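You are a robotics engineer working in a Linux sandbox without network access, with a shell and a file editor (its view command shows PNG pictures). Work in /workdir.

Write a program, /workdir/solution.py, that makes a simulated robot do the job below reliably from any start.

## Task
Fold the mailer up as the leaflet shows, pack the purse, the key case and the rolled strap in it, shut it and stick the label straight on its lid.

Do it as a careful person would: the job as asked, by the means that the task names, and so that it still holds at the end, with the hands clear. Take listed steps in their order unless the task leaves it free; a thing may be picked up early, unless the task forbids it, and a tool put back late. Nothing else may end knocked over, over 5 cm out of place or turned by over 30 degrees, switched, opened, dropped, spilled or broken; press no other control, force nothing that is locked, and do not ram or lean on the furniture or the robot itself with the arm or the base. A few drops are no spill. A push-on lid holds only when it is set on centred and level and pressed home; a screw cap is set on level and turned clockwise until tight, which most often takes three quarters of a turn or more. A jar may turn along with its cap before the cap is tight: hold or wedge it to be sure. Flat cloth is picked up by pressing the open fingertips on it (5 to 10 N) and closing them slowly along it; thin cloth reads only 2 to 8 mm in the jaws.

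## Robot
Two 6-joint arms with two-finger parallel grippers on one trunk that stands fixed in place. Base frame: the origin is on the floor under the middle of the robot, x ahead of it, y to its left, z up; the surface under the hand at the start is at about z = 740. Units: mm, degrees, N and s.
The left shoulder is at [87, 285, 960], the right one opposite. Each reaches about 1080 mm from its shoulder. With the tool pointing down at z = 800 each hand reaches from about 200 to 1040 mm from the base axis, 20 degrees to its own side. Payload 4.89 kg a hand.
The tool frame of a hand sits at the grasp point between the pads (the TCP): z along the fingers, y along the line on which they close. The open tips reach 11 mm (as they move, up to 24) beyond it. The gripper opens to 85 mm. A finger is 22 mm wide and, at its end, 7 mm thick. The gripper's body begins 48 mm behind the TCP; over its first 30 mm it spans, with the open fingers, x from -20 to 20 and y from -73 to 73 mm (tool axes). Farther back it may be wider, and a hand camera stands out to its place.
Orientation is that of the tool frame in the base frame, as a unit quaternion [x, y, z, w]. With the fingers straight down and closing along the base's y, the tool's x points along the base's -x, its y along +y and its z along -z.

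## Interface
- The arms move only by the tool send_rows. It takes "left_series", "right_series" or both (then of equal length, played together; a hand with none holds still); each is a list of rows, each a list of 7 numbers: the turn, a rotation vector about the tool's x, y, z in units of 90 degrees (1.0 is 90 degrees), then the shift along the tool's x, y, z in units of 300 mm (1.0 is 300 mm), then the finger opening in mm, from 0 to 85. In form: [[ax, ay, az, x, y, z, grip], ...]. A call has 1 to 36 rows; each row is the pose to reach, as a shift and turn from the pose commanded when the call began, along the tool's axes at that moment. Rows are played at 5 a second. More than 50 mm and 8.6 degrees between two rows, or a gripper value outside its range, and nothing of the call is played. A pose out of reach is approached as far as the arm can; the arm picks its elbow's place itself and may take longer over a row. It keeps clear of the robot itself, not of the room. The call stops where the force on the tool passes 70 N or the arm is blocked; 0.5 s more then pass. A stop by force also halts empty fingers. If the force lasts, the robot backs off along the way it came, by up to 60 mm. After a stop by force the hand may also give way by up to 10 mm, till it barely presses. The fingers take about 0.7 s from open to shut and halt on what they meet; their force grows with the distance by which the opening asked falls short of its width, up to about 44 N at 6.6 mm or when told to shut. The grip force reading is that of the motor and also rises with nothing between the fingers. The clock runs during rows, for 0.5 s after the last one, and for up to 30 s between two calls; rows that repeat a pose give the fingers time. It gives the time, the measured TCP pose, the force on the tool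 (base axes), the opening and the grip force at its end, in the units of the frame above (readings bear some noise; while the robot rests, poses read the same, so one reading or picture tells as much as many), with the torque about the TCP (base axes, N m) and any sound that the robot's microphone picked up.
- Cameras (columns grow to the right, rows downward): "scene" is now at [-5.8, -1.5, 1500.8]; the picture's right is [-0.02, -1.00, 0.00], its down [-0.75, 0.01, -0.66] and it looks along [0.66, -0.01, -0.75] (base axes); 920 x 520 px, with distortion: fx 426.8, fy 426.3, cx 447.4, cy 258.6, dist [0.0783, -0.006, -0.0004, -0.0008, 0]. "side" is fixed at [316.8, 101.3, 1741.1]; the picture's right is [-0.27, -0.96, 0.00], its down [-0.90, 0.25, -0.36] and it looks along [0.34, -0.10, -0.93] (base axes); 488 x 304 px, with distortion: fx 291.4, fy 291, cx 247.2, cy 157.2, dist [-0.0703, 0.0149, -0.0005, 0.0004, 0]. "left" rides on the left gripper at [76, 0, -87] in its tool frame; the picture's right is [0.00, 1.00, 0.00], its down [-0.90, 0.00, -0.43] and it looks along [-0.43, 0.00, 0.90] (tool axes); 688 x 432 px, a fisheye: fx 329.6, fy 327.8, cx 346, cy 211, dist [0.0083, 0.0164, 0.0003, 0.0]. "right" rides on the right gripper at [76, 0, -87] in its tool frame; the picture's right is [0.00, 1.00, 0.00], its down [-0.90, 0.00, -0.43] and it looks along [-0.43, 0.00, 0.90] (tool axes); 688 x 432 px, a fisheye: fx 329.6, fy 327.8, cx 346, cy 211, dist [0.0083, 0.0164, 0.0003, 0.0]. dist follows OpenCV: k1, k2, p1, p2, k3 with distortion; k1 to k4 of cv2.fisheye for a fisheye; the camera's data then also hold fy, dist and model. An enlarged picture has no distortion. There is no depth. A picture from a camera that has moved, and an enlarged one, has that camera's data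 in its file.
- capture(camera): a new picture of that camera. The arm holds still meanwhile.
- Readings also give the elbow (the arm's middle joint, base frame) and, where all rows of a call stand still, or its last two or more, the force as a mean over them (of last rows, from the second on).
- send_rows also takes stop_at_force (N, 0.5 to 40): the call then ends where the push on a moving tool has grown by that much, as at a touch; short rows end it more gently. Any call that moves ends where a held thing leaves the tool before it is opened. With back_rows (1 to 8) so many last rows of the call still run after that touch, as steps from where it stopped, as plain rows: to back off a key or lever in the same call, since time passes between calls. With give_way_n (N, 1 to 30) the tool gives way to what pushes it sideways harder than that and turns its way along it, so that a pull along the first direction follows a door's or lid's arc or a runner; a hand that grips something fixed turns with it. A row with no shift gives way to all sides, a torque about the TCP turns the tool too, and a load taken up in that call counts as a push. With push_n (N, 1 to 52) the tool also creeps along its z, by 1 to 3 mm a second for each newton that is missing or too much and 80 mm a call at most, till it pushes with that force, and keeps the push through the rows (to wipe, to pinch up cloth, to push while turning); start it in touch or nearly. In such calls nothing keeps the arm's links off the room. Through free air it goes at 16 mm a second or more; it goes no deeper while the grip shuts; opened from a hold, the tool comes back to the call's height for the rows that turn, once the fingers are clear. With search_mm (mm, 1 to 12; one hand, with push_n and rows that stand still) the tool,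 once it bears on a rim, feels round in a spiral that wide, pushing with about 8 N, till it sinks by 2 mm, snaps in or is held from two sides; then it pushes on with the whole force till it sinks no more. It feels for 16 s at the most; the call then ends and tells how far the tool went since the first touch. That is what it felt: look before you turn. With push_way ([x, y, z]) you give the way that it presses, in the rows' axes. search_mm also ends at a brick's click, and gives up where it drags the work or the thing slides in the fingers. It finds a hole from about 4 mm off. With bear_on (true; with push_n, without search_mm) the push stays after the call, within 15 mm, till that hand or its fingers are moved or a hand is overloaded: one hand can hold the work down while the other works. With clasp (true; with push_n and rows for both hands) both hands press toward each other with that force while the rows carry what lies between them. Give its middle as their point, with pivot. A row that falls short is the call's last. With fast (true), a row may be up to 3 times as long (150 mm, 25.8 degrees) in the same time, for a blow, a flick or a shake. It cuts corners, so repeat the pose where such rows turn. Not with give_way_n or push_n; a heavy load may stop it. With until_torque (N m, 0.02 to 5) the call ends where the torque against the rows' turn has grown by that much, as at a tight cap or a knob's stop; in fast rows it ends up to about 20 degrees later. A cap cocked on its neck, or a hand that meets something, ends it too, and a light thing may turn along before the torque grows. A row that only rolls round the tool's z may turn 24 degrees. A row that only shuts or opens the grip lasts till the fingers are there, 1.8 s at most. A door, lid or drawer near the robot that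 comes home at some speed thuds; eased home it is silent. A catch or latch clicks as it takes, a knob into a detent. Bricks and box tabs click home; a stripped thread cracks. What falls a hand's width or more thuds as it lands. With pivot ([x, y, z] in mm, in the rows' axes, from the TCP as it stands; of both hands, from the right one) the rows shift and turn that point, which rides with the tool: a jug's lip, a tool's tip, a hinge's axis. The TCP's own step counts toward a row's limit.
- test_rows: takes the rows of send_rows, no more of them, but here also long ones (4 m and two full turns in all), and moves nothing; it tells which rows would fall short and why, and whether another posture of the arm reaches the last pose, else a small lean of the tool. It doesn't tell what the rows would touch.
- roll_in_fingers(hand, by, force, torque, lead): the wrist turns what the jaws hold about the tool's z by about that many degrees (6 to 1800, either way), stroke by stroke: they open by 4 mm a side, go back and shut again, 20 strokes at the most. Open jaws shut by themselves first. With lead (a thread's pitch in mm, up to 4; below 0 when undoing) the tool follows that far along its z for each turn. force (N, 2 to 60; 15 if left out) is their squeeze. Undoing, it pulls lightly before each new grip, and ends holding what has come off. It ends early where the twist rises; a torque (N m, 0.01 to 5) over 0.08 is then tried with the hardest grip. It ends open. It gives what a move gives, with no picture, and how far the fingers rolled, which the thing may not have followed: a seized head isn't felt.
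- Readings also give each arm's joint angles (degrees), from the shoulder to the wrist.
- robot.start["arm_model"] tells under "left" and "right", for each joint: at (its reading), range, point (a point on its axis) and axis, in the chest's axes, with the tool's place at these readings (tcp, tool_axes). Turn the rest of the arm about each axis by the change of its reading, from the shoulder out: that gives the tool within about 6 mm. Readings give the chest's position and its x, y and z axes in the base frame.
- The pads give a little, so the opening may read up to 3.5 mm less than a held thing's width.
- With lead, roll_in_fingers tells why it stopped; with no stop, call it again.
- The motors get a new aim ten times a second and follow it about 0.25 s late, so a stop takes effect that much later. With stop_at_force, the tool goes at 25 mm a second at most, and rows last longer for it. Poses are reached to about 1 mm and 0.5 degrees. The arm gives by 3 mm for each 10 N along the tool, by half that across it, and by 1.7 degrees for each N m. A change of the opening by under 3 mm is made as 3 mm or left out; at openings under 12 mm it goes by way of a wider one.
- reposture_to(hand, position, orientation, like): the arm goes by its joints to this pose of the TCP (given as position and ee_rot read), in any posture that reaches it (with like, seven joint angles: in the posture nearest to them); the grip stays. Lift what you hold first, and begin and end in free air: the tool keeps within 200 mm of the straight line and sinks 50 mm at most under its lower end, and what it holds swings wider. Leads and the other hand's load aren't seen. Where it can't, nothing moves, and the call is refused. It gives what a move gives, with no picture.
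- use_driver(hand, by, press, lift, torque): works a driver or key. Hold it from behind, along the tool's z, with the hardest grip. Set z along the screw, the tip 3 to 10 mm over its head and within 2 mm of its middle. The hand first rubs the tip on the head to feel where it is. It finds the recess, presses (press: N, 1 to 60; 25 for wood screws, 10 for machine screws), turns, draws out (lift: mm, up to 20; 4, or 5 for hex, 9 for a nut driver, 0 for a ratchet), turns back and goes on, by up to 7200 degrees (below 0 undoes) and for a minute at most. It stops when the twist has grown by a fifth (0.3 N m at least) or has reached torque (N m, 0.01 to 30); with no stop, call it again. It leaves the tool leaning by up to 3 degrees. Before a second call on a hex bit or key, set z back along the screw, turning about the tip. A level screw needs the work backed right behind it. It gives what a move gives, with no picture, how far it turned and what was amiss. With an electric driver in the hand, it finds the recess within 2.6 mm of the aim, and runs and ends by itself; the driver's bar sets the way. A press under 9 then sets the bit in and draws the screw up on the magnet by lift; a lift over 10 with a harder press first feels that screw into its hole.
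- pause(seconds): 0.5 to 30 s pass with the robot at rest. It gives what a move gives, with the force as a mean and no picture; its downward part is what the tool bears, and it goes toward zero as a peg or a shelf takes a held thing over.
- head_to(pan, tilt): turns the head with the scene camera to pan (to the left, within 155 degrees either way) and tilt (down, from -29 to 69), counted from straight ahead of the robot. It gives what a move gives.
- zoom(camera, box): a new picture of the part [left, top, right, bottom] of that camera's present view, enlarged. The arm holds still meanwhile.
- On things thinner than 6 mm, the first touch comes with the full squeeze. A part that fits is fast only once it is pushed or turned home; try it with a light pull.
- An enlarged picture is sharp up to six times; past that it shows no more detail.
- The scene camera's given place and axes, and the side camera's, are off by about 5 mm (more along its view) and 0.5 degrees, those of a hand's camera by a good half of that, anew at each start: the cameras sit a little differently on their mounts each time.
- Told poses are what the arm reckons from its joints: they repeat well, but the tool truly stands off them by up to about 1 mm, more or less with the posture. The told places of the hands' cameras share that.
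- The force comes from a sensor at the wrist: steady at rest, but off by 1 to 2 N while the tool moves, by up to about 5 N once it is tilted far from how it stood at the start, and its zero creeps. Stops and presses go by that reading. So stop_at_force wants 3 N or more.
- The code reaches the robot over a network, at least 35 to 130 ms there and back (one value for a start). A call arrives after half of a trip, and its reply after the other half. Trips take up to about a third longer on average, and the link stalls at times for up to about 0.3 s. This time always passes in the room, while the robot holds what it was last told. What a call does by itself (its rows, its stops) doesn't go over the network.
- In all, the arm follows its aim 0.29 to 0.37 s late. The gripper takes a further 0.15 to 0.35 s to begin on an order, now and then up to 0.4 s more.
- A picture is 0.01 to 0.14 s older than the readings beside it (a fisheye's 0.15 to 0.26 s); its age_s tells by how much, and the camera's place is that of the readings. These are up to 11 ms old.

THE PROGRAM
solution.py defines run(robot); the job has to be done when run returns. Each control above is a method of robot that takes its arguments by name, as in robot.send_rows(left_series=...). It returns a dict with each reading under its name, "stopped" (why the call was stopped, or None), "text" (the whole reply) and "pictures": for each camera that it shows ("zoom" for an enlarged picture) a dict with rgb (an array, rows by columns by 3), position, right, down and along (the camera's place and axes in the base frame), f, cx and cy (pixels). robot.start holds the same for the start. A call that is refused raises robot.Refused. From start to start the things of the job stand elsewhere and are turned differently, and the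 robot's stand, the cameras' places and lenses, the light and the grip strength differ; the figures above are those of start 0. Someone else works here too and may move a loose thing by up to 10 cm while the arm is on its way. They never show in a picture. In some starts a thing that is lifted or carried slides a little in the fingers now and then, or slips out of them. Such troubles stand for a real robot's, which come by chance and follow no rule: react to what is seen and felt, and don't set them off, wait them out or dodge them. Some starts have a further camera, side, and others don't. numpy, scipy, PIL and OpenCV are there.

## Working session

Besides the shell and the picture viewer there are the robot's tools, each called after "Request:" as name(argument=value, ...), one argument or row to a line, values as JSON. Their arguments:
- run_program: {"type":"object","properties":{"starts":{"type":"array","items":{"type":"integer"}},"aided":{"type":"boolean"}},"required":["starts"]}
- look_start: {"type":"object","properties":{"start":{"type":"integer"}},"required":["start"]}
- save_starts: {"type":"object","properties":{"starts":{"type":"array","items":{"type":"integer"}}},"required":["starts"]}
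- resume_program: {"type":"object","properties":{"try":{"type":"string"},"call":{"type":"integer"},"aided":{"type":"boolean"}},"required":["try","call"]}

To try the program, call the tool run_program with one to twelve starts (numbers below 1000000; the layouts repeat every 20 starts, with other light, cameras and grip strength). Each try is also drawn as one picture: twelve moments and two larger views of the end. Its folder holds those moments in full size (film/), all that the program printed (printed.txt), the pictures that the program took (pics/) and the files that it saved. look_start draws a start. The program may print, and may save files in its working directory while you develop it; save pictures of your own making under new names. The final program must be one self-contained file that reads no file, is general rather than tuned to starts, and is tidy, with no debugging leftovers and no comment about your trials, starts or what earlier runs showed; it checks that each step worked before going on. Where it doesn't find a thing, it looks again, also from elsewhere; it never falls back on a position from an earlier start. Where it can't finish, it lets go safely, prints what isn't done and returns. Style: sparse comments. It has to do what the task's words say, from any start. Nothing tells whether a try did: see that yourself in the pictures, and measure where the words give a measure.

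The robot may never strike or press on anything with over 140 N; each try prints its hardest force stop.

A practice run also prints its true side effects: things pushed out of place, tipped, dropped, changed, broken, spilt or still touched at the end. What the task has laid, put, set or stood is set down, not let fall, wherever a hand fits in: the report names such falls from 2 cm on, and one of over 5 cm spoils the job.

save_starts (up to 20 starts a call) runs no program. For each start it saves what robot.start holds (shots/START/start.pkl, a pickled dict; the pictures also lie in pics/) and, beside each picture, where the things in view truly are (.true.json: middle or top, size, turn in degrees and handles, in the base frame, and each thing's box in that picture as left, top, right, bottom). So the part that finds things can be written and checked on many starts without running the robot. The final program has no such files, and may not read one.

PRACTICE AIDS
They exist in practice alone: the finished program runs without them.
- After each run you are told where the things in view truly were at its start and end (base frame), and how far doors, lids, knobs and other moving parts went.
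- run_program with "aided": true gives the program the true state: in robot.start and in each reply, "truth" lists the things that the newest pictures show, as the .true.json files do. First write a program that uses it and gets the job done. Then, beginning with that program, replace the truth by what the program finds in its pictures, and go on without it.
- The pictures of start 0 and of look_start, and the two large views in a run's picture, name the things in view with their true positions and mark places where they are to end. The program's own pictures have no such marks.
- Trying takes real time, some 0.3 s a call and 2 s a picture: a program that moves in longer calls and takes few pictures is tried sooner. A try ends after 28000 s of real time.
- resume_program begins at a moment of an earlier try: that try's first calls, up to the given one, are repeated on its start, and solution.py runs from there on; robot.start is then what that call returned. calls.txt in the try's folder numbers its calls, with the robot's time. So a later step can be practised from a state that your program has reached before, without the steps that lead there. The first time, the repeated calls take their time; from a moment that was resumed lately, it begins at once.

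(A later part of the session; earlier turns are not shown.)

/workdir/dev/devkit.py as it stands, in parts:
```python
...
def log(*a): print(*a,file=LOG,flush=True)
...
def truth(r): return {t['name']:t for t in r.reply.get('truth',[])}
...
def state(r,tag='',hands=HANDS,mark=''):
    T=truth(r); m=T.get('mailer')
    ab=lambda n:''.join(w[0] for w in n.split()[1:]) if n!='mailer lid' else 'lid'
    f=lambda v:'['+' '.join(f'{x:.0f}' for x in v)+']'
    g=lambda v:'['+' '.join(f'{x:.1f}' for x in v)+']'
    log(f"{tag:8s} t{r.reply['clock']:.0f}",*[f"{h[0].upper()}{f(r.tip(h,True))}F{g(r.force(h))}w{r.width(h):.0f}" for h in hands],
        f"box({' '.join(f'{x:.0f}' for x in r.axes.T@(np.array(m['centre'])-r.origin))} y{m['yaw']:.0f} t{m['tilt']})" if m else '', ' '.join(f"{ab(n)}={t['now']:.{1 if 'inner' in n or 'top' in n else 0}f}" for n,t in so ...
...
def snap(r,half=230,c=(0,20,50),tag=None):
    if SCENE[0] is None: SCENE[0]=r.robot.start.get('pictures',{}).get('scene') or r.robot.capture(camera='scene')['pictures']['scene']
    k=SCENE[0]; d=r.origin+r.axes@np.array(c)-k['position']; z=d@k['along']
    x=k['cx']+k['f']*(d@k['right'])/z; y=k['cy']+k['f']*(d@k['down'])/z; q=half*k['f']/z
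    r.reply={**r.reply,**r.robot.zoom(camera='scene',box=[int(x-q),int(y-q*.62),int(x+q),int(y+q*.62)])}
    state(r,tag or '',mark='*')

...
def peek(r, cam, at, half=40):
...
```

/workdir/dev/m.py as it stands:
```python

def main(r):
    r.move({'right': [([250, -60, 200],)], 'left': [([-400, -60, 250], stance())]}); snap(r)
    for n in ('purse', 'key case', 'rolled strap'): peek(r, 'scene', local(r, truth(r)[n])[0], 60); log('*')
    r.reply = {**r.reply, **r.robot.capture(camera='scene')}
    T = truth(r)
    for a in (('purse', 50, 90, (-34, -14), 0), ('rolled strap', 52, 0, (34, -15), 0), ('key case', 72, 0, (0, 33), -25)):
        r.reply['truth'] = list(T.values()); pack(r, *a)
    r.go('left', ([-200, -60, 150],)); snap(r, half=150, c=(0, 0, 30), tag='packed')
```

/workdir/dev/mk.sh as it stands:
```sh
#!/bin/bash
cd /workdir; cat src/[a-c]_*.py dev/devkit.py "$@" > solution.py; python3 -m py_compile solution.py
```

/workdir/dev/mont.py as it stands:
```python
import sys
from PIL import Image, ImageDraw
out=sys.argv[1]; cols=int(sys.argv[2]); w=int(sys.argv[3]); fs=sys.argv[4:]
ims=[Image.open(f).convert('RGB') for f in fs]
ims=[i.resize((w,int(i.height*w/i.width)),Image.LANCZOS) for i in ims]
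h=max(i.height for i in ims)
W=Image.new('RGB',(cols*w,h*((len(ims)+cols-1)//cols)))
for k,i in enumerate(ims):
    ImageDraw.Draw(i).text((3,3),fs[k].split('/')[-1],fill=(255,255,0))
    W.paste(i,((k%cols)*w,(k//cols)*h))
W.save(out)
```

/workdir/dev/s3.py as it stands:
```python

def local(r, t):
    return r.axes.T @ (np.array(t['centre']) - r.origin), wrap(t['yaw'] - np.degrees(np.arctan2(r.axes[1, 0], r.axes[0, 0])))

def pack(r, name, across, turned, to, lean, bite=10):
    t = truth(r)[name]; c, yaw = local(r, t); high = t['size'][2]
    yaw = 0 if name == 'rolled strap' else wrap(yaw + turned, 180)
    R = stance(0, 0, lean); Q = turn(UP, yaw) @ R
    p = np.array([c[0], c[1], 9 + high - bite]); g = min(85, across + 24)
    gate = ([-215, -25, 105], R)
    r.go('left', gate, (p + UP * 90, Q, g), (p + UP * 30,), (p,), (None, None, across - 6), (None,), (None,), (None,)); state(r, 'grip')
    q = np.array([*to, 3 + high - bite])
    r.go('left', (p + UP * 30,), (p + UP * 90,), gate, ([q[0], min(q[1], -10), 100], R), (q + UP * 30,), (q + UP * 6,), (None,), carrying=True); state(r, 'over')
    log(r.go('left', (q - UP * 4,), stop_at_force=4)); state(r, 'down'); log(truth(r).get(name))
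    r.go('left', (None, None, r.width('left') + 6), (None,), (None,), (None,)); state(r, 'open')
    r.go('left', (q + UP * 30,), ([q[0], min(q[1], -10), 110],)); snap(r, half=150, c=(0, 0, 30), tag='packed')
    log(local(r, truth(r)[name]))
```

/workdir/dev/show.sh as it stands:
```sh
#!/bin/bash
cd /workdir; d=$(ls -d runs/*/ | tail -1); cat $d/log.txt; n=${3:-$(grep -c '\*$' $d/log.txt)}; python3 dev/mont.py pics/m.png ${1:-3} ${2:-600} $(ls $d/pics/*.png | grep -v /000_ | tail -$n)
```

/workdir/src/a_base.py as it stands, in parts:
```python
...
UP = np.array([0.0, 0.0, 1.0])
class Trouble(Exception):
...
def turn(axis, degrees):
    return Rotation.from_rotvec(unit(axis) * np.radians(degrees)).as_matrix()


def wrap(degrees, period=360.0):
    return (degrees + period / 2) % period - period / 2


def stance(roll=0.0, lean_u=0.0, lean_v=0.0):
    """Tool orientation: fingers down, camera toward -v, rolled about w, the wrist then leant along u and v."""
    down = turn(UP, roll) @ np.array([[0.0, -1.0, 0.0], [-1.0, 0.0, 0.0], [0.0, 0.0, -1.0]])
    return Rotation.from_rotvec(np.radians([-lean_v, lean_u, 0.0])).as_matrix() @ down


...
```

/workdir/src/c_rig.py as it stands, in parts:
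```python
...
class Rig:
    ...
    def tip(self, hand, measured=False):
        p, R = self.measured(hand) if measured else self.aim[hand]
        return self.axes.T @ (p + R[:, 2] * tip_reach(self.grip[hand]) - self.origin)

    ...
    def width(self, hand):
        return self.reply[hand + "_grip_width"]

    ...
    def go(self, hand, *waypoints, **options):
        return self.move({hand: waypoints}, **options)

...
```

```bash
cd /workdir; dev/show.sh 4 480 12 | cut -c1-130
```

```text
start    t263 L[-200 -60 150]F[1.0 0.3 -0.7]w40 R[199 -93 150]F[-0.3 -0.2 -0.4]w24 box(0 0 1 y-90 t0) lfe=90 liw=93.5 low=90 lwt=8
         t266 L[-400 -60 251]F[0.7 -0.6 -0.3]w40 R[250 -60 200]F[-0.7 -0.3 -0.6]w24 box(0 0 1 y-90 t0) fw=90 rfe=90 riw=98.9 row=9
peek     t266 L[-400 -60 251]F[0.7 -0.6 -0.3]w40 R[250 -60 200]F[-0.7 -0.3 -0.6]w24 box(0 0 1 y-90 t0) bw=89 fw=90 riw=98.9 row=90
*
peek     t266 L[-400 -60 251]F[0.7 -0.6 -0.3]w40 R[250 -60 200]F[-0.7 -0.3 -0.6]w24 box(0 0 1 y-90 t0) bw=89 fw=90 riw=98.9 row=90
*
peek     t266 L[-400 -60 251]F[0.7 -0.6 -0.3]w40 R[250 -60 200]F[-0.7 -0.3 -0.6]w24 box(0 0 1 y-90 t0) bw=89 fw=90 riw=98.9 row=90
*
grip     t274 L[-323 4 18]F[0.5 -0.2 0.4]w48 R[250 -60 200]F[-0.3 0.0 -0.7]w24 box(0 0 1 y-90 t0) liw=93.5 low=90 lwt=85.7 riw=98.
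   > stopped in row 5 (left hand): the held thing left the tool; the commanded pose is now the measured one
over     t276 L[-304 -1 109]F[-0.6 0.2 0.4]w42 R[250 -60 200]F[-0.6 -0.1 -0.6]w24 box(0 0 1 y-90 t0) liw=93.5 low=90 lwt=85.7 riw=
   > stopped in row 7 (left hand): the force on the tool changed by as much as was asked; the commanded pose now lies on the row's
stopped in row 7 (left hand): the force on the tool changed by as much as was asked; the commanded pose now lies on the row's line
down     t287 L[-64 -12 18]F[0.3 0.1 0.3]w42 R[250 -60 200]F[-1.0 0.2 -0.4]w24 box(53 12 1 y-84 t0) bw=89 fw=90 liw=93.7 low=90 lw
{'name': 'purse', 'centre': [616.0, 346.0, 758.0], 'size': [56.0, 50.0, 19.0], 'yaw': -77.0, 'tilt': 0, 'foot_top_z': [749.0, 767.
open     t289 L[-64 -12 19]F[0.5 -0.3 0.1]w48 R[250 -60 200]F[-0.6 0.0 -0.5]w24 box(53 12 1 y-84 t0) bw=89 fw=90 liw=93.7 low=90 l
packed   t290 L[-34 -14 111]F[0.1 -0.0 -0.1]w48 R[250 -60 200]F[-0.4 0.1 -0.4]w24 box(75 19 1 y-80 t0) bw=89 fw=90 lfe=90 liw=93.7
(array([-321.,    3.,   18.]), np.float64(13.0))
grip     t296 L[-341 173 20]F[0.3 -0.2 -0.2]w52 R[250 -60 200]F[-0.5 -0.4 -0.7]w24 box(75 19 1 y-80 t0) fw=90 riw=98.8 row=90 rwt=
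over     t300 L[34 -15 19]F[0.0 0.2 0.2]w52 R[250 -60 200]F[-0.5 -0.2 -0.6]w24 box(74 19 1 y-80 t0) bw=89 fw=90 lfe=90 liw=93.7 lo
   > stopped in row 1 (left hand): the force on the tool changed by as much as was asked; the commanded pose now lies on the row's
stopped in row 1 (left hand): the force on the tool changed by as much as was asked; the commanded pose now lies on the row's line
down     t302 L[34 -15 18]F[0.4 -0.1 0.3]w52 R[250 -60 200]F[-0.8 -0.1 -0.8]w24 box(74 18 1 y-80 t0) bw=89 fw=90 lfe=90 liw=93.7 l
{'name': 'rolled strap', 'centre': [598.0, -9.0, 757.0], 'size': [52.0, 52.0, 20.0], 'yaw': 97.0, 'tilt': 0, 'foot_top_z': [747.0,
open     t303 L[34 -15 18]F[0.2 -0.0 0.6]w58 R[250 -60 200]F[-0.6 -0.2 -0.7]w24 box(69 17 1 y-81 t0) bw=89 fw=90 lfe=90 liw=93.7 l
packed   t304 L[34 -15 109]F[0.3 -0.2 -0.6]w58 R[250 -60 200]F[-0.8 -0.6 -0.8]w24 box(69 17 1 y-81 t0) bw=89 fw=90 lfe=90 liw=93.7
(array([ 31., -15.,  13.]), np.float64(-173.0))
grip     t310 L[-332 89 16]F[-0.3 -0.1 0.3]w72 R[250 -60 200]F[-0.5 -0.3 0.1]w24 box(69 17 1 y-81 t0) bw=89 fw=90 riw=98.8 row=90 
   > stopped in row 16 (left hand): the held thing left the tool; the commanded pose is now the measured one
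over     t314 L[0 33 17]F[-0.1 -0.2 1.0]w63 R[250 -60 200]F[-0.4 -0.6 0.0]w24 box(68 16 1 y-84 t0) bw=90 fw=90 lfe=90 liw=85.2 low
   > stopped in row 1 (left hand): the force on the tool changed by as much as was asked; the commanded pose now lies on the row's
stopped in row 1 (left hand): the force on the tool changed by as much as was asked; the commanded pose now lies on the row's line
down     t315 L[0 33 10]F[-0.6 -0.4 2.3]w66 R[250 -60 200]F[-0.2 -0.3 0.0]w24 box(68 16 1 y-84 t0) bw=90 fw=90 lfe=90 liw=85.2 low
{'name': 'key case', 'centre': [644.0, 22.0, 778.0], 'size': [72.0, 34.0, 18.0], 'yaw': -93.0, 'tilt': 59, 'foot_top_z': [743.0, 8
open     t316 L[0 32 11]F[-0.9 -0.3 5.0]w72 R[250 -60 200]F[-0.1 -0.2 0.1]w24 box(68 16 1 y-84 t0) bw=90 fw=90 lfe=90 liw=85.2 low
packed   t318 L[-0 -10 110]F[-0.1 -0.1 0.0]w72 R[250 -60 200]F[-0.7 0.2 -0.6]w24 box(68 16 1 y-84 t0) bw=90 fw=90 lfe=90 liw=85.2 
(array([ 3., 31., 39.]), np.float64(-3.0))
packed   t320 L[-200 -60 150]F[0.3 -0.2 0.5]w72 R[250 -60 200]F[-0.6 0.3 -0.2]w24 box(68 16 1 y-84 t0) lfe=90 low=90 lwt=94.0 riw=
```

View /workdir/pics/m.png

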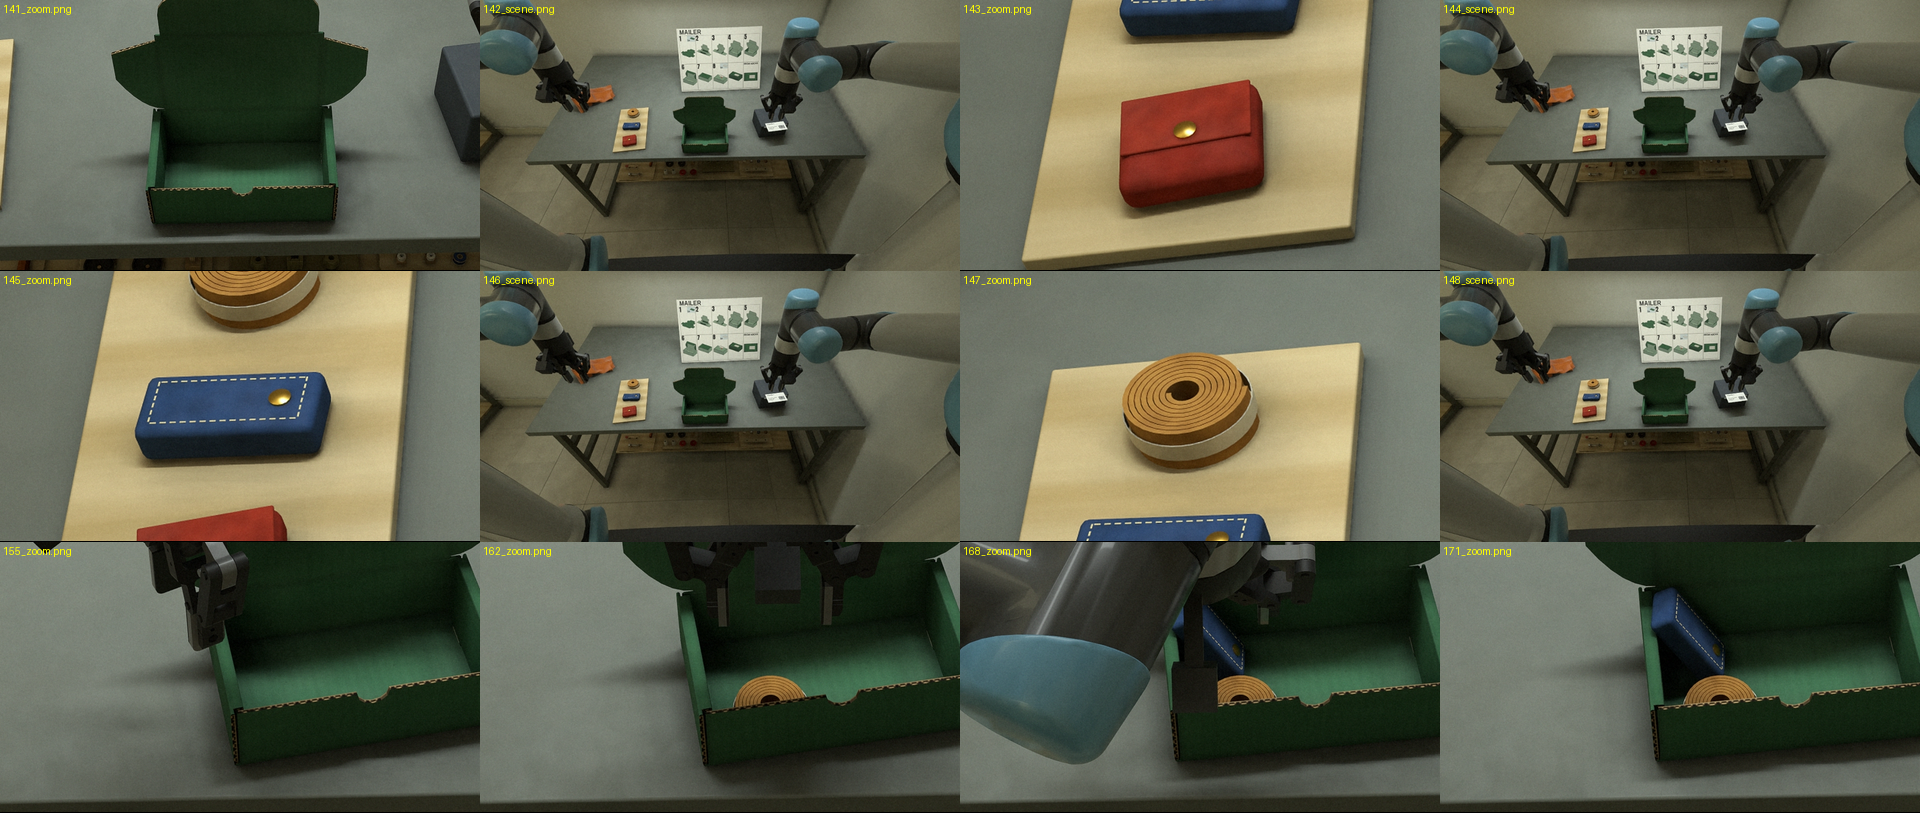

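```bash
cd /workdir; python3 - <<'EOF'
s=open('dev/s3.py').read()
a=s.index('def pack')
s=s[:a]+'''def pack(r, name, across, turned, to, lean, tilt=0, bite=13.5):
    t = truth(r)[name]; c, yaw = local(r, t); high = t['size'][2]
    yaw = 0 if name == 'rolled strap' else wrap(yaw + turned, 180)
    R = stance(0, 0, lean); Q = turn(UP, yaw) @ R
    p = np.array([c[0], c[1], 9 + high - bite + abs(lean) * 0.1]); g = min(85, across + 24)
    gate = ([-215, -25, 105], R)
    r.go('left', gate, (p + UP * 90, Q, g), (p + UP * 30,), (p,), (None, None, across - 9), (None,), (None,), (None,)); state(r, 'grip')
    T = turn([0, 1, 0], tilt); edge = np.array([to[0] + np.sign(tilt) * (across / 2 - 4), to[1], 3])
    q = edge + T @ ([*to, p[2] - 6] - edge)
    if r.go('left', (p + UP * 30,), (p + UP * 90,), gate, ([q[0] * 0.7, min(q[1], -10), 100], T @ R), (q + [-q[0] * 0.15, 0, 30],), (q + UP * 6,), (None,), carrying=True): raise Trouble('slip')
    state(r, 'over')
    r.go('left', (q - UP * 4,), stop_at_force=4); state(r, 'down'); log(truth(r).get(name))
    r.go('left', (r.tip('left') + UP, None, r.width('left') + 6), (None,), (None,), (None,)); state(r, 'open')
    r.go('left', (q + T @ UP * 30,), ([q[0] * 0.7, min(q[1], -10), 110], R)); snap(r, half=150, c=(0, 0, 30), tag='packed')
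    log(local(r, truth(r)[name]))
'''
open('dev/s3.py','w').write(s)
s=open('dev/m.py').read()
s=s.replace("(-34, -14), 0)","(-38, -14), 0, 9)").replace("(34, -15), 0)","(35, -15), 0, -9)")
s=s.replace("""    for n in ('purse', 'key case', 'rolled strap'): peek(r, 'scene', local(r, truth(r)[n])[0], 60); log('*')\n""","")
open('dev/m.py','w').write(s)
EOF
dev/mk.sh dev/s1.py dev/s2.py dev/s3.py dev/m.py
```

```text
(no output)
```

Request:
resume_program(
  try="039_start0",
  call=102,
  aided=true,
)

```text
start 0: the program ran to its end; ended at 312 s after 24 calls; force stops 0; side effects: none; picture: runs/042_start0/film.png
truly, at the start (base frame, mm): mailer middle [637.0, 42.0, 741.0], turned -81.0 degrees; purse middle [617.0, 347.0, 758.0], turned -77.0 degrees; mailer inside top [641.0, 43.0, 743.0], turned -81.0 degrees; key case middle [702.0, 357.0, 758.0], turned -88.0 degrees; rolled strap middle [786.0, 366.0, 759.0], turned 97.0 degrees; label middle [633.0, -272.0, 815.0], turned -82.0 degrees; label feeder middle [692.0, -263.0, 777.0], turned -82.0 degrees; mailer right inner wall middle [665.0, -138.0, 741.0], turned to 0.0 degrees (shut 90.0, open 0.0); mailer right wall top middle [660.0, -108.0, 741.0], turned to 0.0 degrees (shut 90.0, open 0.0); mailer right front ear middle [575.0, -82.0, 741.0], turned to -0.0 degrees (shut 90.0, open 0.0); mailer right outer wall middle [655.0, -77.0, 741.0], turned to -0.0 degrees (shut 90.0, open 0.0); mailer right back ear middle [734.0, -58.0, 741.0], turned to 0.0 degrees (shut 90.0, open 0.0); mailer front wall middle [557.0, 30.0, 741.0], turned to -0.0 degrees (shut 90.0, open 0.0); mailer left inner wall middle [610.0, 222.0, 741.0], turned to 0.0 degrees (shut 90.0, open 0.0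); order board middle [702.0, 357.0, 744.0], turned -83.0 degrees; mailer right lid wing middle [813.0, -34.0, 741.0], turned to 0.0 degrees (shut 90.0, open 0.0)
truly, at the end (base frame, mm): mailer middle [614.0, 25.0, 741.0], turned -90.0 degrees; purse middle [600.0, 62.0, 752.0], turned 0.0 degrees; mailer inside top [618.0, 25.0, 743.0], turned -90.0 degrees; key case middle [646.0, 25.0, 752.0], turned -90.0 degrees; rolled strap middle [599.0, -10.0, 753.0], turned 101.0 degrees; label middle [633.0, -272.0, 815.0], turned -82.0 degrees; mailer left lid wing middle [669.0, 127.0, 850.0], turned to 0.4 degrees (shut 90.0, open 0.0); mailer left wall top middle [614.0, 115.0, 797.0], turned to 85.7 degrees (shut 90.0, open 0.0); mailer left front ear middle [584.0, 115.0, 768.0], turned to 89.5 degrees (shut 90.0, open 0.0); mailer left outer wall middle [614.0, 118.0, 769.0], turned to 89.5 degrees (shut 90.0, open 0.0); mailer left inner wall middle [614.0, 111.0, 770.0], turned to 93.5 degrees (shut 90.0, open 0.0); mailer right lid wing middle [669.0, -77.0, 850.0], turned to 0.2 degrees (shut 90.0, open 0.0); mailer tuck flap middle [669.0, 25.0, 925.0], turned to 0.0 degrees (shut 90.0, open 0.0); label feeder middle [692.0, -263.0, 777.0], turned -82.0 degrees; mailer right wall top middle [614.0, -66.0, 797.0], turned to 80.3 degrees (shut 90.0, open 0.0); mailer lid middle [669.0, 25.0, 849.0], turned to 0.5 degrees (shut 90.0, open 0.0)
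truly, parts that move: mailer right inner wall turns from 90 (shut) to 0 (open) degrees: 0 at the start, 0 to 98.9 on the way, 98.8 at the end; mailer right wall top turns from 90 (shut) to 0 (open) degrees: 0 at the start, 0 to 80.4 on the way, 80.3 at the end; mailer right front ear turns from 90 (shut) to 0 (open) degrees: -0 at the start, -0 to 89.5 on the way, 89.5 at the end; mailer right outer wall turns from 90 (shut) to 0 (open) degrees: -0 at the start, -0 to 89.6 on the way, 89.6 at the end; mailer right back ear turns from 90 (shut) to 0 (open) degrees: 0 at the start, 0 to 0 on the way, 0 at the end; mailer front wall turns from 90 (shut) to 0 (open) degrees: -0 at the start, -0 to 90.2 on the way, 90.2 at the end; mailer left inner wall turns from 90 (shut) to 0 (open) degrees: 0 at the start, 0 to 93.5 on the way, 93.5 at the end; mailer right lid wing turns from 90 (shut) to 0 (open) degrees: 0 at the start, 0 to 0.2 on the way, 0.2 at the end
```

```bash
cd /workdir; dev/show.sh 2 600 4 | cut -c1-130 | grep -v "^   > stopped in row 1 "; tail -1 runs/042_start0/calls.txt
```

```text
start    t263 L[-200 -60 150]F[1.0 0.3 -0.7]w40 R[199 -93 150]F[-0.3 -0.2 -0.4]w24 box(0 0 1 y-90 t0) lfe=90 liw=93.5 low=90 lwt=8
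         t266 L[-400 -60 251]F[0.4 -0.0 -0.6]w40 R[250 -60 200]F[-1.0 -0.4 -0.5]w24 box(0 0 1 y-90 t0) fw=90 rfe=90 riw=98.9 row=9
grip     t273 L[-322 4 15]F[0.2 -0.1 0.4]w48 R[250 -60 200]F[-0.6 -0.3 -0.6]w24 box(0 0 1 y-90 t0) lfe=90 liw=93.5 low=90 lwt=85.7
over     t278 L[-38 -14 17]F[0.2 -0.3 1.3]w48 R[250 -60 200]F[-0.4 -0.2 0.0]w24 box(0 0 1 y-90 t0) bw=89 fw=90 lfe=90 liw=93.5 low
down     t279 L[-37 -14 12]F[-0.1 0.6 1.0]w48 R[250 -60 200]F[-0.4 0.1 -0.3]w24 box(0 1 1 y-90 t0) bw=89 fw=90 lfe=90 liw=93.5 low
{'name': 'purse', 'centre': [600.0, 62.0, 756.0], 'size': [56.0, 50.0, 19.0], 'yaw': 0.0, 'tilt': 9, 'foot_top_z': [743.0, 769.0]}
open     t281 L[-37 -14 13]F[-0.5 -0.3 1.0]w54 R[250 -60 200]F[-0.3 0.1 -0.2]w24 box(0 1 1 y-90 t0) bw=89 fw=90 lfe=90 liw=93.5 lo
packed   t282 L[-26 -15 110]F[0.3 -0.1 -0.3]w54 R[250 -60 200]F[-0.6 -0.2 -0.3]w24 box(0 1 1 y-90 t0) bw=89 fw=90 lfe=90 liw=93.5 
(array([-37., -13.,  12.]), np.float64(90.0))
grip     t288 L[-341 172 17]F[0.1 -0.5 0.1]w52 R[250 -60 200]F[-0.3 -0.5 -0.4]w24 box(0 1 1 y-90 t0) rfe=90 riw=98.8 row=90 rwt=80
over     t292 L[34 -16 20]F[0.7 -0.0 2.8]w51 R[250 -60 200]F[-0.6 -0.1 0.0]w24 box(0 1 1 y-90 t0) bw=89 fw=90 lfe=90 liw=93.5 rfe=
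down     t293 L[34 -16 20]F[0.5 -0.0 0.8]w51 R[250 -60 200]F[-0.2 -0.3 0.0]w24 box(0 1 1 y-90 t0) bw=89 fw=90 lfe=90 liw=93.5 rfe=
{'name': 'rolled strap', 'centre': [599.0, -9.0, 757.0], 'size': [52.0, 52.0, 20.0], 'yaw': 101.0, 'tilt': 9, 'foot_top_z': [742.0
open     t295 L[33 -15 20]F[0.4 -0.1 0.1]w57 R[250 -60 200]F[-0.4 -0.2 -0.3]w24 box(0 1 1 y-90 t0) bw=89 fw=90 lfe=90 liw=93.5 rfe
packed   t296 L[23 -15 109]F[0.3 -0.2 -0.1]w57 R[250 -60 200]F[-0.6 -0.1 0.0]w24 box(0 1 1 y-90 t0) bw=89 fw=90 lwt=85.7 rfe=90 ri
(array([ 34., -14.,  13.]), np.float64(-169.0))
grip     t301 L[-333 89 16]F[-0.0 -0.3 0.1]w72 R[250 -60 200]F[-0.6 -0.1 -0.6]w24 box(0 1 1 y-90 t0) liw=93.5 low=90 lwt=85.7 rfe=
over     t305 L[0 33 15]F[-0.5 -0.1 0.6]w72 R[250 -60 200]F[-0.3 0.3 -0.1]w24 box(0 1 1 y-90 t0) bw=89 fw=90 liw=93.5 low=90 lwt=8
down     t306 L[-0 34 10]F[-0.1 0.4 1.3]w72 R[250 -60 200]F[-0.3 0.1 -0.1]w24 box(0 1 1 y-90 t0) bw=89 fw=90 lfe=90 liw=93.5 low=9
{'name': 'key case', 'centre': [646.0, 25.0, 752.0], 'size': [72.0, 34.0, 18.0], 'yaw': -90.0, 'tilt': 0, 'foot_top_z': [743.0, 76
open     t308 L[0 33 11]F[0.1 -0.2 0.9]w79 R[250 -60 200]F[-0.3 -0.2 -0.1]w24 box(0 1 1 y-90 t0) bw=89 fw=90 lfe=90 liw=93.5 low=9
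packed   t309 L[-1 -11 110]F[-0.2 -0.1 -0.2]w79 R[250 -60 200]F[-0.6 0.0 -0.1]w24 box(0 1 1 y-90 t0) bw=89 fw=90 liw=93.5 lwt=85.7
(array([ 0., 33., 12.]), np.float64(0.0))
packed   t311 L[-200 -60 149]F[0.2 -0.3 0.6]w79 R[250 -60 200]F[-0.3 -0.5 -0.1]w24 box(0 1 1 y-90 t0) lfe=90 liw=93.5 low=90 lwt=8
126 311.5 s zoom
```

View /workdir/pics/m.png

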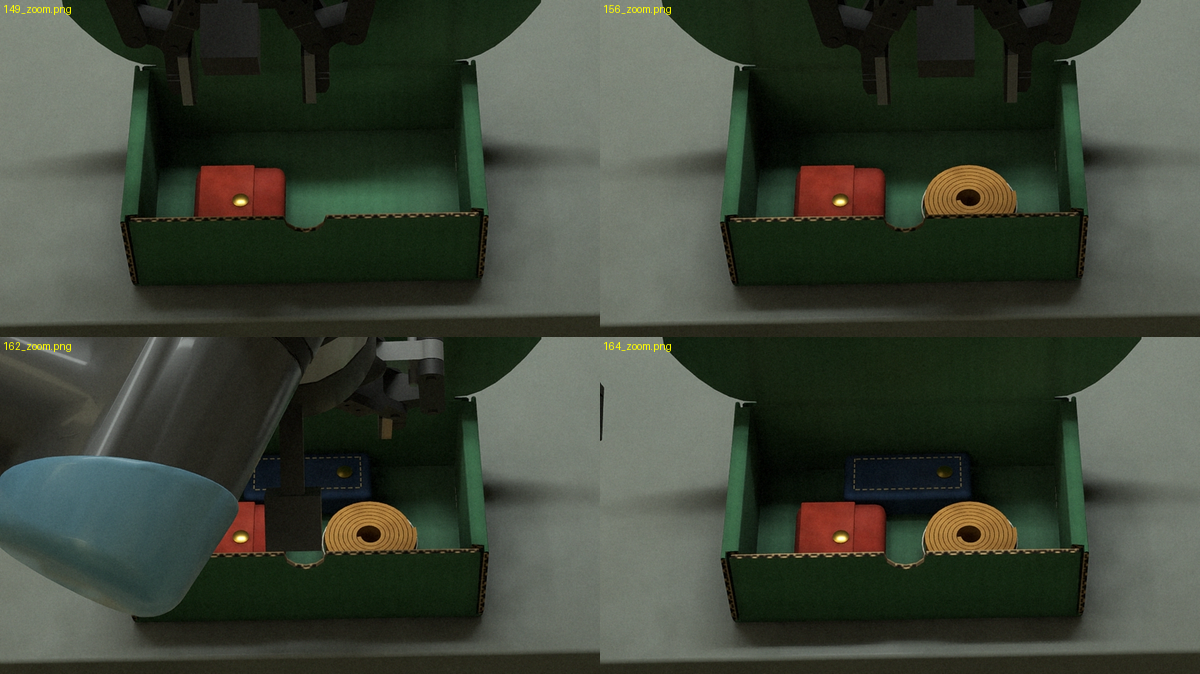

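```bash
cd /workdir && cat src/a_base.py src/b_model.py src/c_rig.py src/d_view.py
```

```text
"""Fold a roll-end mailer, pack it, shut it and label it with two arms.

Work is planned in the mailer's frame: u to the right, v toward the lid, w up from the table.
"""
import re

import cv2
import numpy as np
from scipy.optimize import least_squares
from scipy.spatial.transform import Rotation

HANDS = ("left", "right")
HAND = {-1: "left", 1: "right"}
SIDE = {-1: "left", 1: "right"}
UP = np.array([0.0, 0.0, 1.0])


class Trouble(Exception):
    pass


def unit(v):
    v = np.asarray(v, float)
    return v / np.linalg.norm(v)


def turn(axis, degrees):
    return Rotation.from_rotvec(unit(axis) * np.radians(degrees)).as_matrix()


def wrap(degrees, period=360.0):
    return (degrees + period / 2) % period - period / 2


def stance(roll=0.0, lean_u=0.0, lean_v=0.0):
    """Tool orientation: fingers down, camera toward -v, rolled about w, the wrist then leant along u and v."""
    down = turn(UP, roll) @ np.array([[0.0, -1.0, 0.0], [-1.0, 0.0, 0.0], [0.0, 0.0, -1.0]])
    return Rotation.from_rotvec(np.radians([-lean_v, lean_u, 0.0])).as_matrix() @ down


def tip_reach(grip):
    """How far the fingertips stand beyond the TCP."""
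    return np.sqrt(57.5 ** 2 - (37 - (85.4 - grip) / 2) ** 2) - 33


def finger_points(grip, side):
    """Points on one finger and its links, in tool axes from the middle between the tips."""
    depths = np.r_[0, 0.7, 1.5, 3, 5, 6, 7:95:1.5]
    outer = np.interp(depths, [0, 6, 7, 39, 49, 94], [grip / 2 + 6.5, grip / 2 + 6.5, grip / 2 + 13, grip / 2 + 13,
                                                      30 + 0.42 * grip, 62 + 0.13 * grip])
    wide = np.interp(depths, [0, 0.7, 1.5, 3, 5, 39, 44, 69, 94], [6, 8.5, 9.6, 10.6, 11, 11, 13, 19, 28])
    return np.array([[x * w, side * (grip / 2 + y * (o - grip / 2)), -d]
                     for d, o, w in zip(depths, outer, wide) for x in (-1, 0, 1) for y in (0, 0.5, 1)])


def inside(outline, points):
    """Which points lie in a convex outline."""
    edges = np.roll(outline, -1, 0) - outline
    rel = points[:, None, :] - outline
    cross = edges[:, 0] * rel[..., 1] - edges[:, 1] * rel[..., 0]
    return (cross >= 0).all(1) | (cross <= 0).all(1)


# ---------------------------------------------------------------- the mailer

CARD = 3.0


def mirrored(half):
    return half + [(-u, v) for u, v in half[::-1]]


def build_net():
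    """name: (parent, a point of the crease, direction away from the crease, outline), all as the blank lies flat."""
    net = {
        "floor": (None, (0, 0), (0, 1), mirrored([(93, -54), (93, 54)])),
        "front": ("floor", (0, -54), (0, -1), mirrored([(89.3, -108), (89.3, -54)])),
        "back": ("floor", (0, 54), (0, 1), mirrored([(89.3, 54), (89.3, 108.5)])),
        "lid": ("back", (0, 108.5), (0, 1), mirrored([(81.7, 108.5), (81.7, 212)])),
        "tuck": ("lid", (0, 212), (0, 1), mirrored([(76.5, 212), (76.5, 240), (74, 250), (66.5, 257.5), (56.5, 260)])),
    }
    ear = [(89.3, 57), (138.7, 57), (138.7, 90), (114, 104), (89.3, 106)]
    parts = {
        "front ear": ("front", 89.3, [(u, -v) for u, v in ear]),
        "back ear": ("back", 89.3, ear),
        "outer": ("floor", 93, [(93, -54.7), (147.5, -54.7), (147.5, 54.7), (93, 54.7)]),
        "top": ("{} outer", 147.5, [(147.5, -52), (154.5, -52), (154.5, 52), (147.5, 52)]),
        "inner": ("{} top", 154.5, [(154.5, -51), (206.5, -48), (206.5, 48), (154.5, 51)]),
        "wing": ("lid", 81.7, [(81.7, 111), (104, 122), (119, 138), (127.2, 155), (127.2, 190), (81.7, 205)]),
    }
    for s, side in SIDE.items():
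        for name, (parent, crease, outline) in parts.items():
            net[f"{side} {name}"] = (parent.format(side), (s * crease, 0), (s, 0), [(s * u, v) for u, v in outline])
    return {k: (p, np.array([*o, 0.0]), np.array([*d, 0.0]), np.array(e, float)) for k, (p, o, d, e) in net.items()}


NET = build_net()


def panel_pose(name, folds):
    """Rotation and shift that take a panel's flat mid-plane into the mailer's frame."""
    parent, origin, away, _ = NET[name]
    if parent is None:
        return np.eye(3), UP * CARD / 2
    R, t = panel_pose(parent, folds)
    fold = turn(np.cross(away, UP), folds.get(name, 0.0))
    return R @ fold, t + R @ (origin - fold @ origin)


def on_panel(name, folds, u, v, off=0.0):
    R, t = panel_pose(name, folds)
    return R @ [u, v, off] + t


def touching(name, folds, at, R, grip=0.0, finger=0, gap=0.0, also=()):
    """Place of the tips at which the hand bears on a panel's outer face, with a tip (or both) over the flat point `at`."""
    cloud = np.vstack([finger_points(grip, s) for s in ((finger,) if finger else (-1, 1))])
    cloud = cloud[cloud[:, 2] > -40]
    tip = np.array([0, finger * (grip / 2 + 3.2), 0])
    P, t = panel_pose(name, folds)
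    local = (cloud - tip) @ R.T @ P
    over = np.any([inside(NET[n][3], local[:, :2] + at) for n in (name, *also)], axis=0)
    return P @ [*at, -CARD / 2 - gap - local[over, 2].max()] + t - R @ tip


# ---------------------------------------------------------------- moving the hands

class Rig:
    """Moves the fingertips along waypoints (place, orientation, opening) given in a frame on the table."""

    def __init__(self, robot):
        self.robot = robot
        self.reply = robot.start
        self.origin, self.axes = np.array([0.0, 0.0, 740.0]), np.eye(3)
        self.aim = {h: self.measured(h) for h in HANDS}
        self.grip = {h: float(np.clip(robot.start[h + "_grip_width"], 0, 85)) for h in HANDS}

    def set_frame(self, x, y, yaw):
        self.origin[:2] = x, y
        self.axes = turn(UP, yaw)

    def measured(self, hand):
        return (np.array(self.reply[hand + "_position"], float),
                Rotation.from_quat(self.reply[hand + "_ee_rot"]).as_matrix())

    def tip(self, hand, measured=False):
        p, R = self.measured(hand) if measured else self.aim[hand]
        return self.axes.T @ (p + R[:, 2] * tip_reach(self.grip[hand]) - self.origin)

    def attitude(self, hand):
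        return self.axes.T @ self.aim[hand][1]

    def force(self, hand):
        return self.axes.T @ np.array(self.reply[hand + "_force"])

    def width(self, hand):
        return self.reply[hand + "_grip_width"]

    def resync(self, hand, loaded=False):
        p, R = self.measured(hand)
        load = R.T @ np.array(self.reply[hand + "_force"])
        self.aim[hand] = (p - R @ (load * [0.15, 0.15, 0.3]) * loaded, R)

    def rows(self, hand, waypoints, step, swing):
        tip, R, grip = self.tip(hand), self.attitude(hand), self.grip[hand]
        out = []
        for point in waypoints:
            to, R1, grip1 = (*point, None, None)[:3]
            to = tip if to is None else np.asarray(to, float)
            R1 = R if R1 is None else R1
            grip1 = grip if grip1 is None else float(grip1)
            spin = Rotation.from_matrix(R.T @ R1).as_rotvec()
            span = np.linalg.norm(to - tip) + abs(tip_reach(grip1) - tip_reach(grip))
            n = max(1, int(np.ceil(max(span / step, np.degrees(np.linalg.norm(spin)) / swing) - 1e-6)))
            for f in np.arange(1, n + 1) / n:
                Ri = self.axes @ R @ Rotation.from_rotvec(spin * f).as_matrix()
                g = grip + (grip1 - grip) * f
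                out.append((self.origin + self.axes @ (tip + (to - tip) * f) - Ri[:, 2] * tip_reach(g), Ri, g))
            tip, R, grip = to, R1, grip1
        return out

    def series(self, hand, rows):
        p0, R0 = self.aim[hand]
        return [[*(Rotation.from_matrix(R0.T @ R).as_rotvec() / (np.pi / 2)).tolist(),
                 *(R0.T @ (p - p0) / 300).tolist(), float(g)] for p, R, g in rows]

    def move(self, paths, step=44.0, swing=8.3, carrying=False, **options):
        """paths: hand -> waypoints, played together. Returns why the move stopped early, if it did."""
        plans = {h: self.rows(h, w, step, swing) for h, w in paths.items()}
        count = max(map(len, plans.values()))
        for rows in plans.values():
            rows += [rows[-1]] * (count - len(rows))
        if "push_way" in options:
            options["push_way"] = (self.attitude(next(iter(plans))).T @ unit(options["push_way"])).tolist()
        done = 0
        while done < count:
            chunk = {h: rows[done:done + 36] for h, rows in plans.items()}
            self.reply = self.robot.send_rows(**{h + "_series": self.series(h, r) for h, r in chunk.items()}, **options)
            stopped, short = self.reply["stopped"], "out of reach" in self.reply["text"]
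            for h, rows in chunk.items():
                self.aim[h], self.grip[h] = rows[-1][:2], rows[-1][2]
                if stopped or short or "push_n" in options:
                    self.resync(h, loaded="push_n" in options)
            self.noted()
            if stopped and "held thing" in stopped and not carrying:
                # Fingertips that only bear on the card count as holding it: go on from where the hands are.
                row = int(re.search(r"row (\d+)", stopped).group(1))
                gaps = [max(np.linalg.norm(rows[i][0] - self.aim[h][0]) for h, rows in chunk.items())
                        for i in range(row)]
                done += max(1, row - 1 - int(np.argmin(gaps[::-1])))
            elif short or (stopped and "passed its limit" in stopped) or (stopped and "block" in stopped):
                raise Trouble(stopped or "a pose was out of reach")
            elif stopped:
                return stopped
            else:
                done += 36
        return None

    def noted(self):
        pass

    def go(self, hand, *waypoints, **options):
        return self.move({hand: waypoints}, **options)

    def shift(self, hand, by, **options):
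        return self.go(hand, (self.tip(hand) + by,), **options)

    def bear(self, hand, newtons, rows=6):
        self.go(hand, *[(None,)] * rows, push_n=newtons, push_way=-UP, bear_on=True)



# ---------------------------------------------------------------- pictures

class View:
    """A picture with its camera."""

    def __init__(self, picture):
        self.rgb = picture["rgb"]
        self.position = np.array(picture["position"], float)
        self.axes = np.array([picture[k] for k in ("right", "down", "along")], float)
        self.focal = np.array([picture["f"], picture.get("fy") or picture["f"]], float)
        self.centre = np.array([picture["cx"], picture["cy"]], float)
        self.dist, self.fisheye = picture.get("dist"), picture.get("model") == "fisheye"

    def project(self, points):
        d = (np.asarray(points, float) - self.position) @ self.axes.T
        k = self.dist
        if self.fisheye:
            r = np.hypot(d[..., 0], d[..., 1]) + 1e-9
            t = np.arctan2(r, d[..., 2])
            q = d[..., :2] * (t * (1 + k[0] * t ** 2 + k[1] * t ** 4 + k[2] * t ** 6 + k[3] * t ** 8) / r)[..., None]
        else:
            q = d[..., :2] / np.maximum(d[..., 2:], 1e-3)
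            if k is not None:
                a, b = q[..., 0], q[..., 1]
                r2 = np.minimum(a * a + b * b, 4)
                s = 1 + k[0] * r2 + k[1] * r2 ** 2 + k[4] * r2 ** 3
                q = np.stack([a * s + 2 * k[2] * a * b + k[3] * (r2 + 2 * a * a),
                              b * s + k[2] * (r2 + 2 * b * b) + 2 * k[3] * a * b], -1)
        return q * self.focal + self.centre

    def sample(self, points, image=None):
        """Picture values at points in space (an array of any shape by 3); zero outside the picture."""
        q = self.project(points).astype(np.float32)
        flat = q if q.ndim == 3 else q.reshape(1, -1, 2)
        out = cv2.remap(self.rgb if image is None else image, flat, None, cv2.INTER_LINEAR)
        return out.reshape(q.shape[:-1] + out.shape[2:])


def grid(xs, ys, z):
    X, Y = np.meshgrid(xs, ys, indexing="ij")
    return np.stack([X, Y, np.full(X.shape, float(z))], -1)
```

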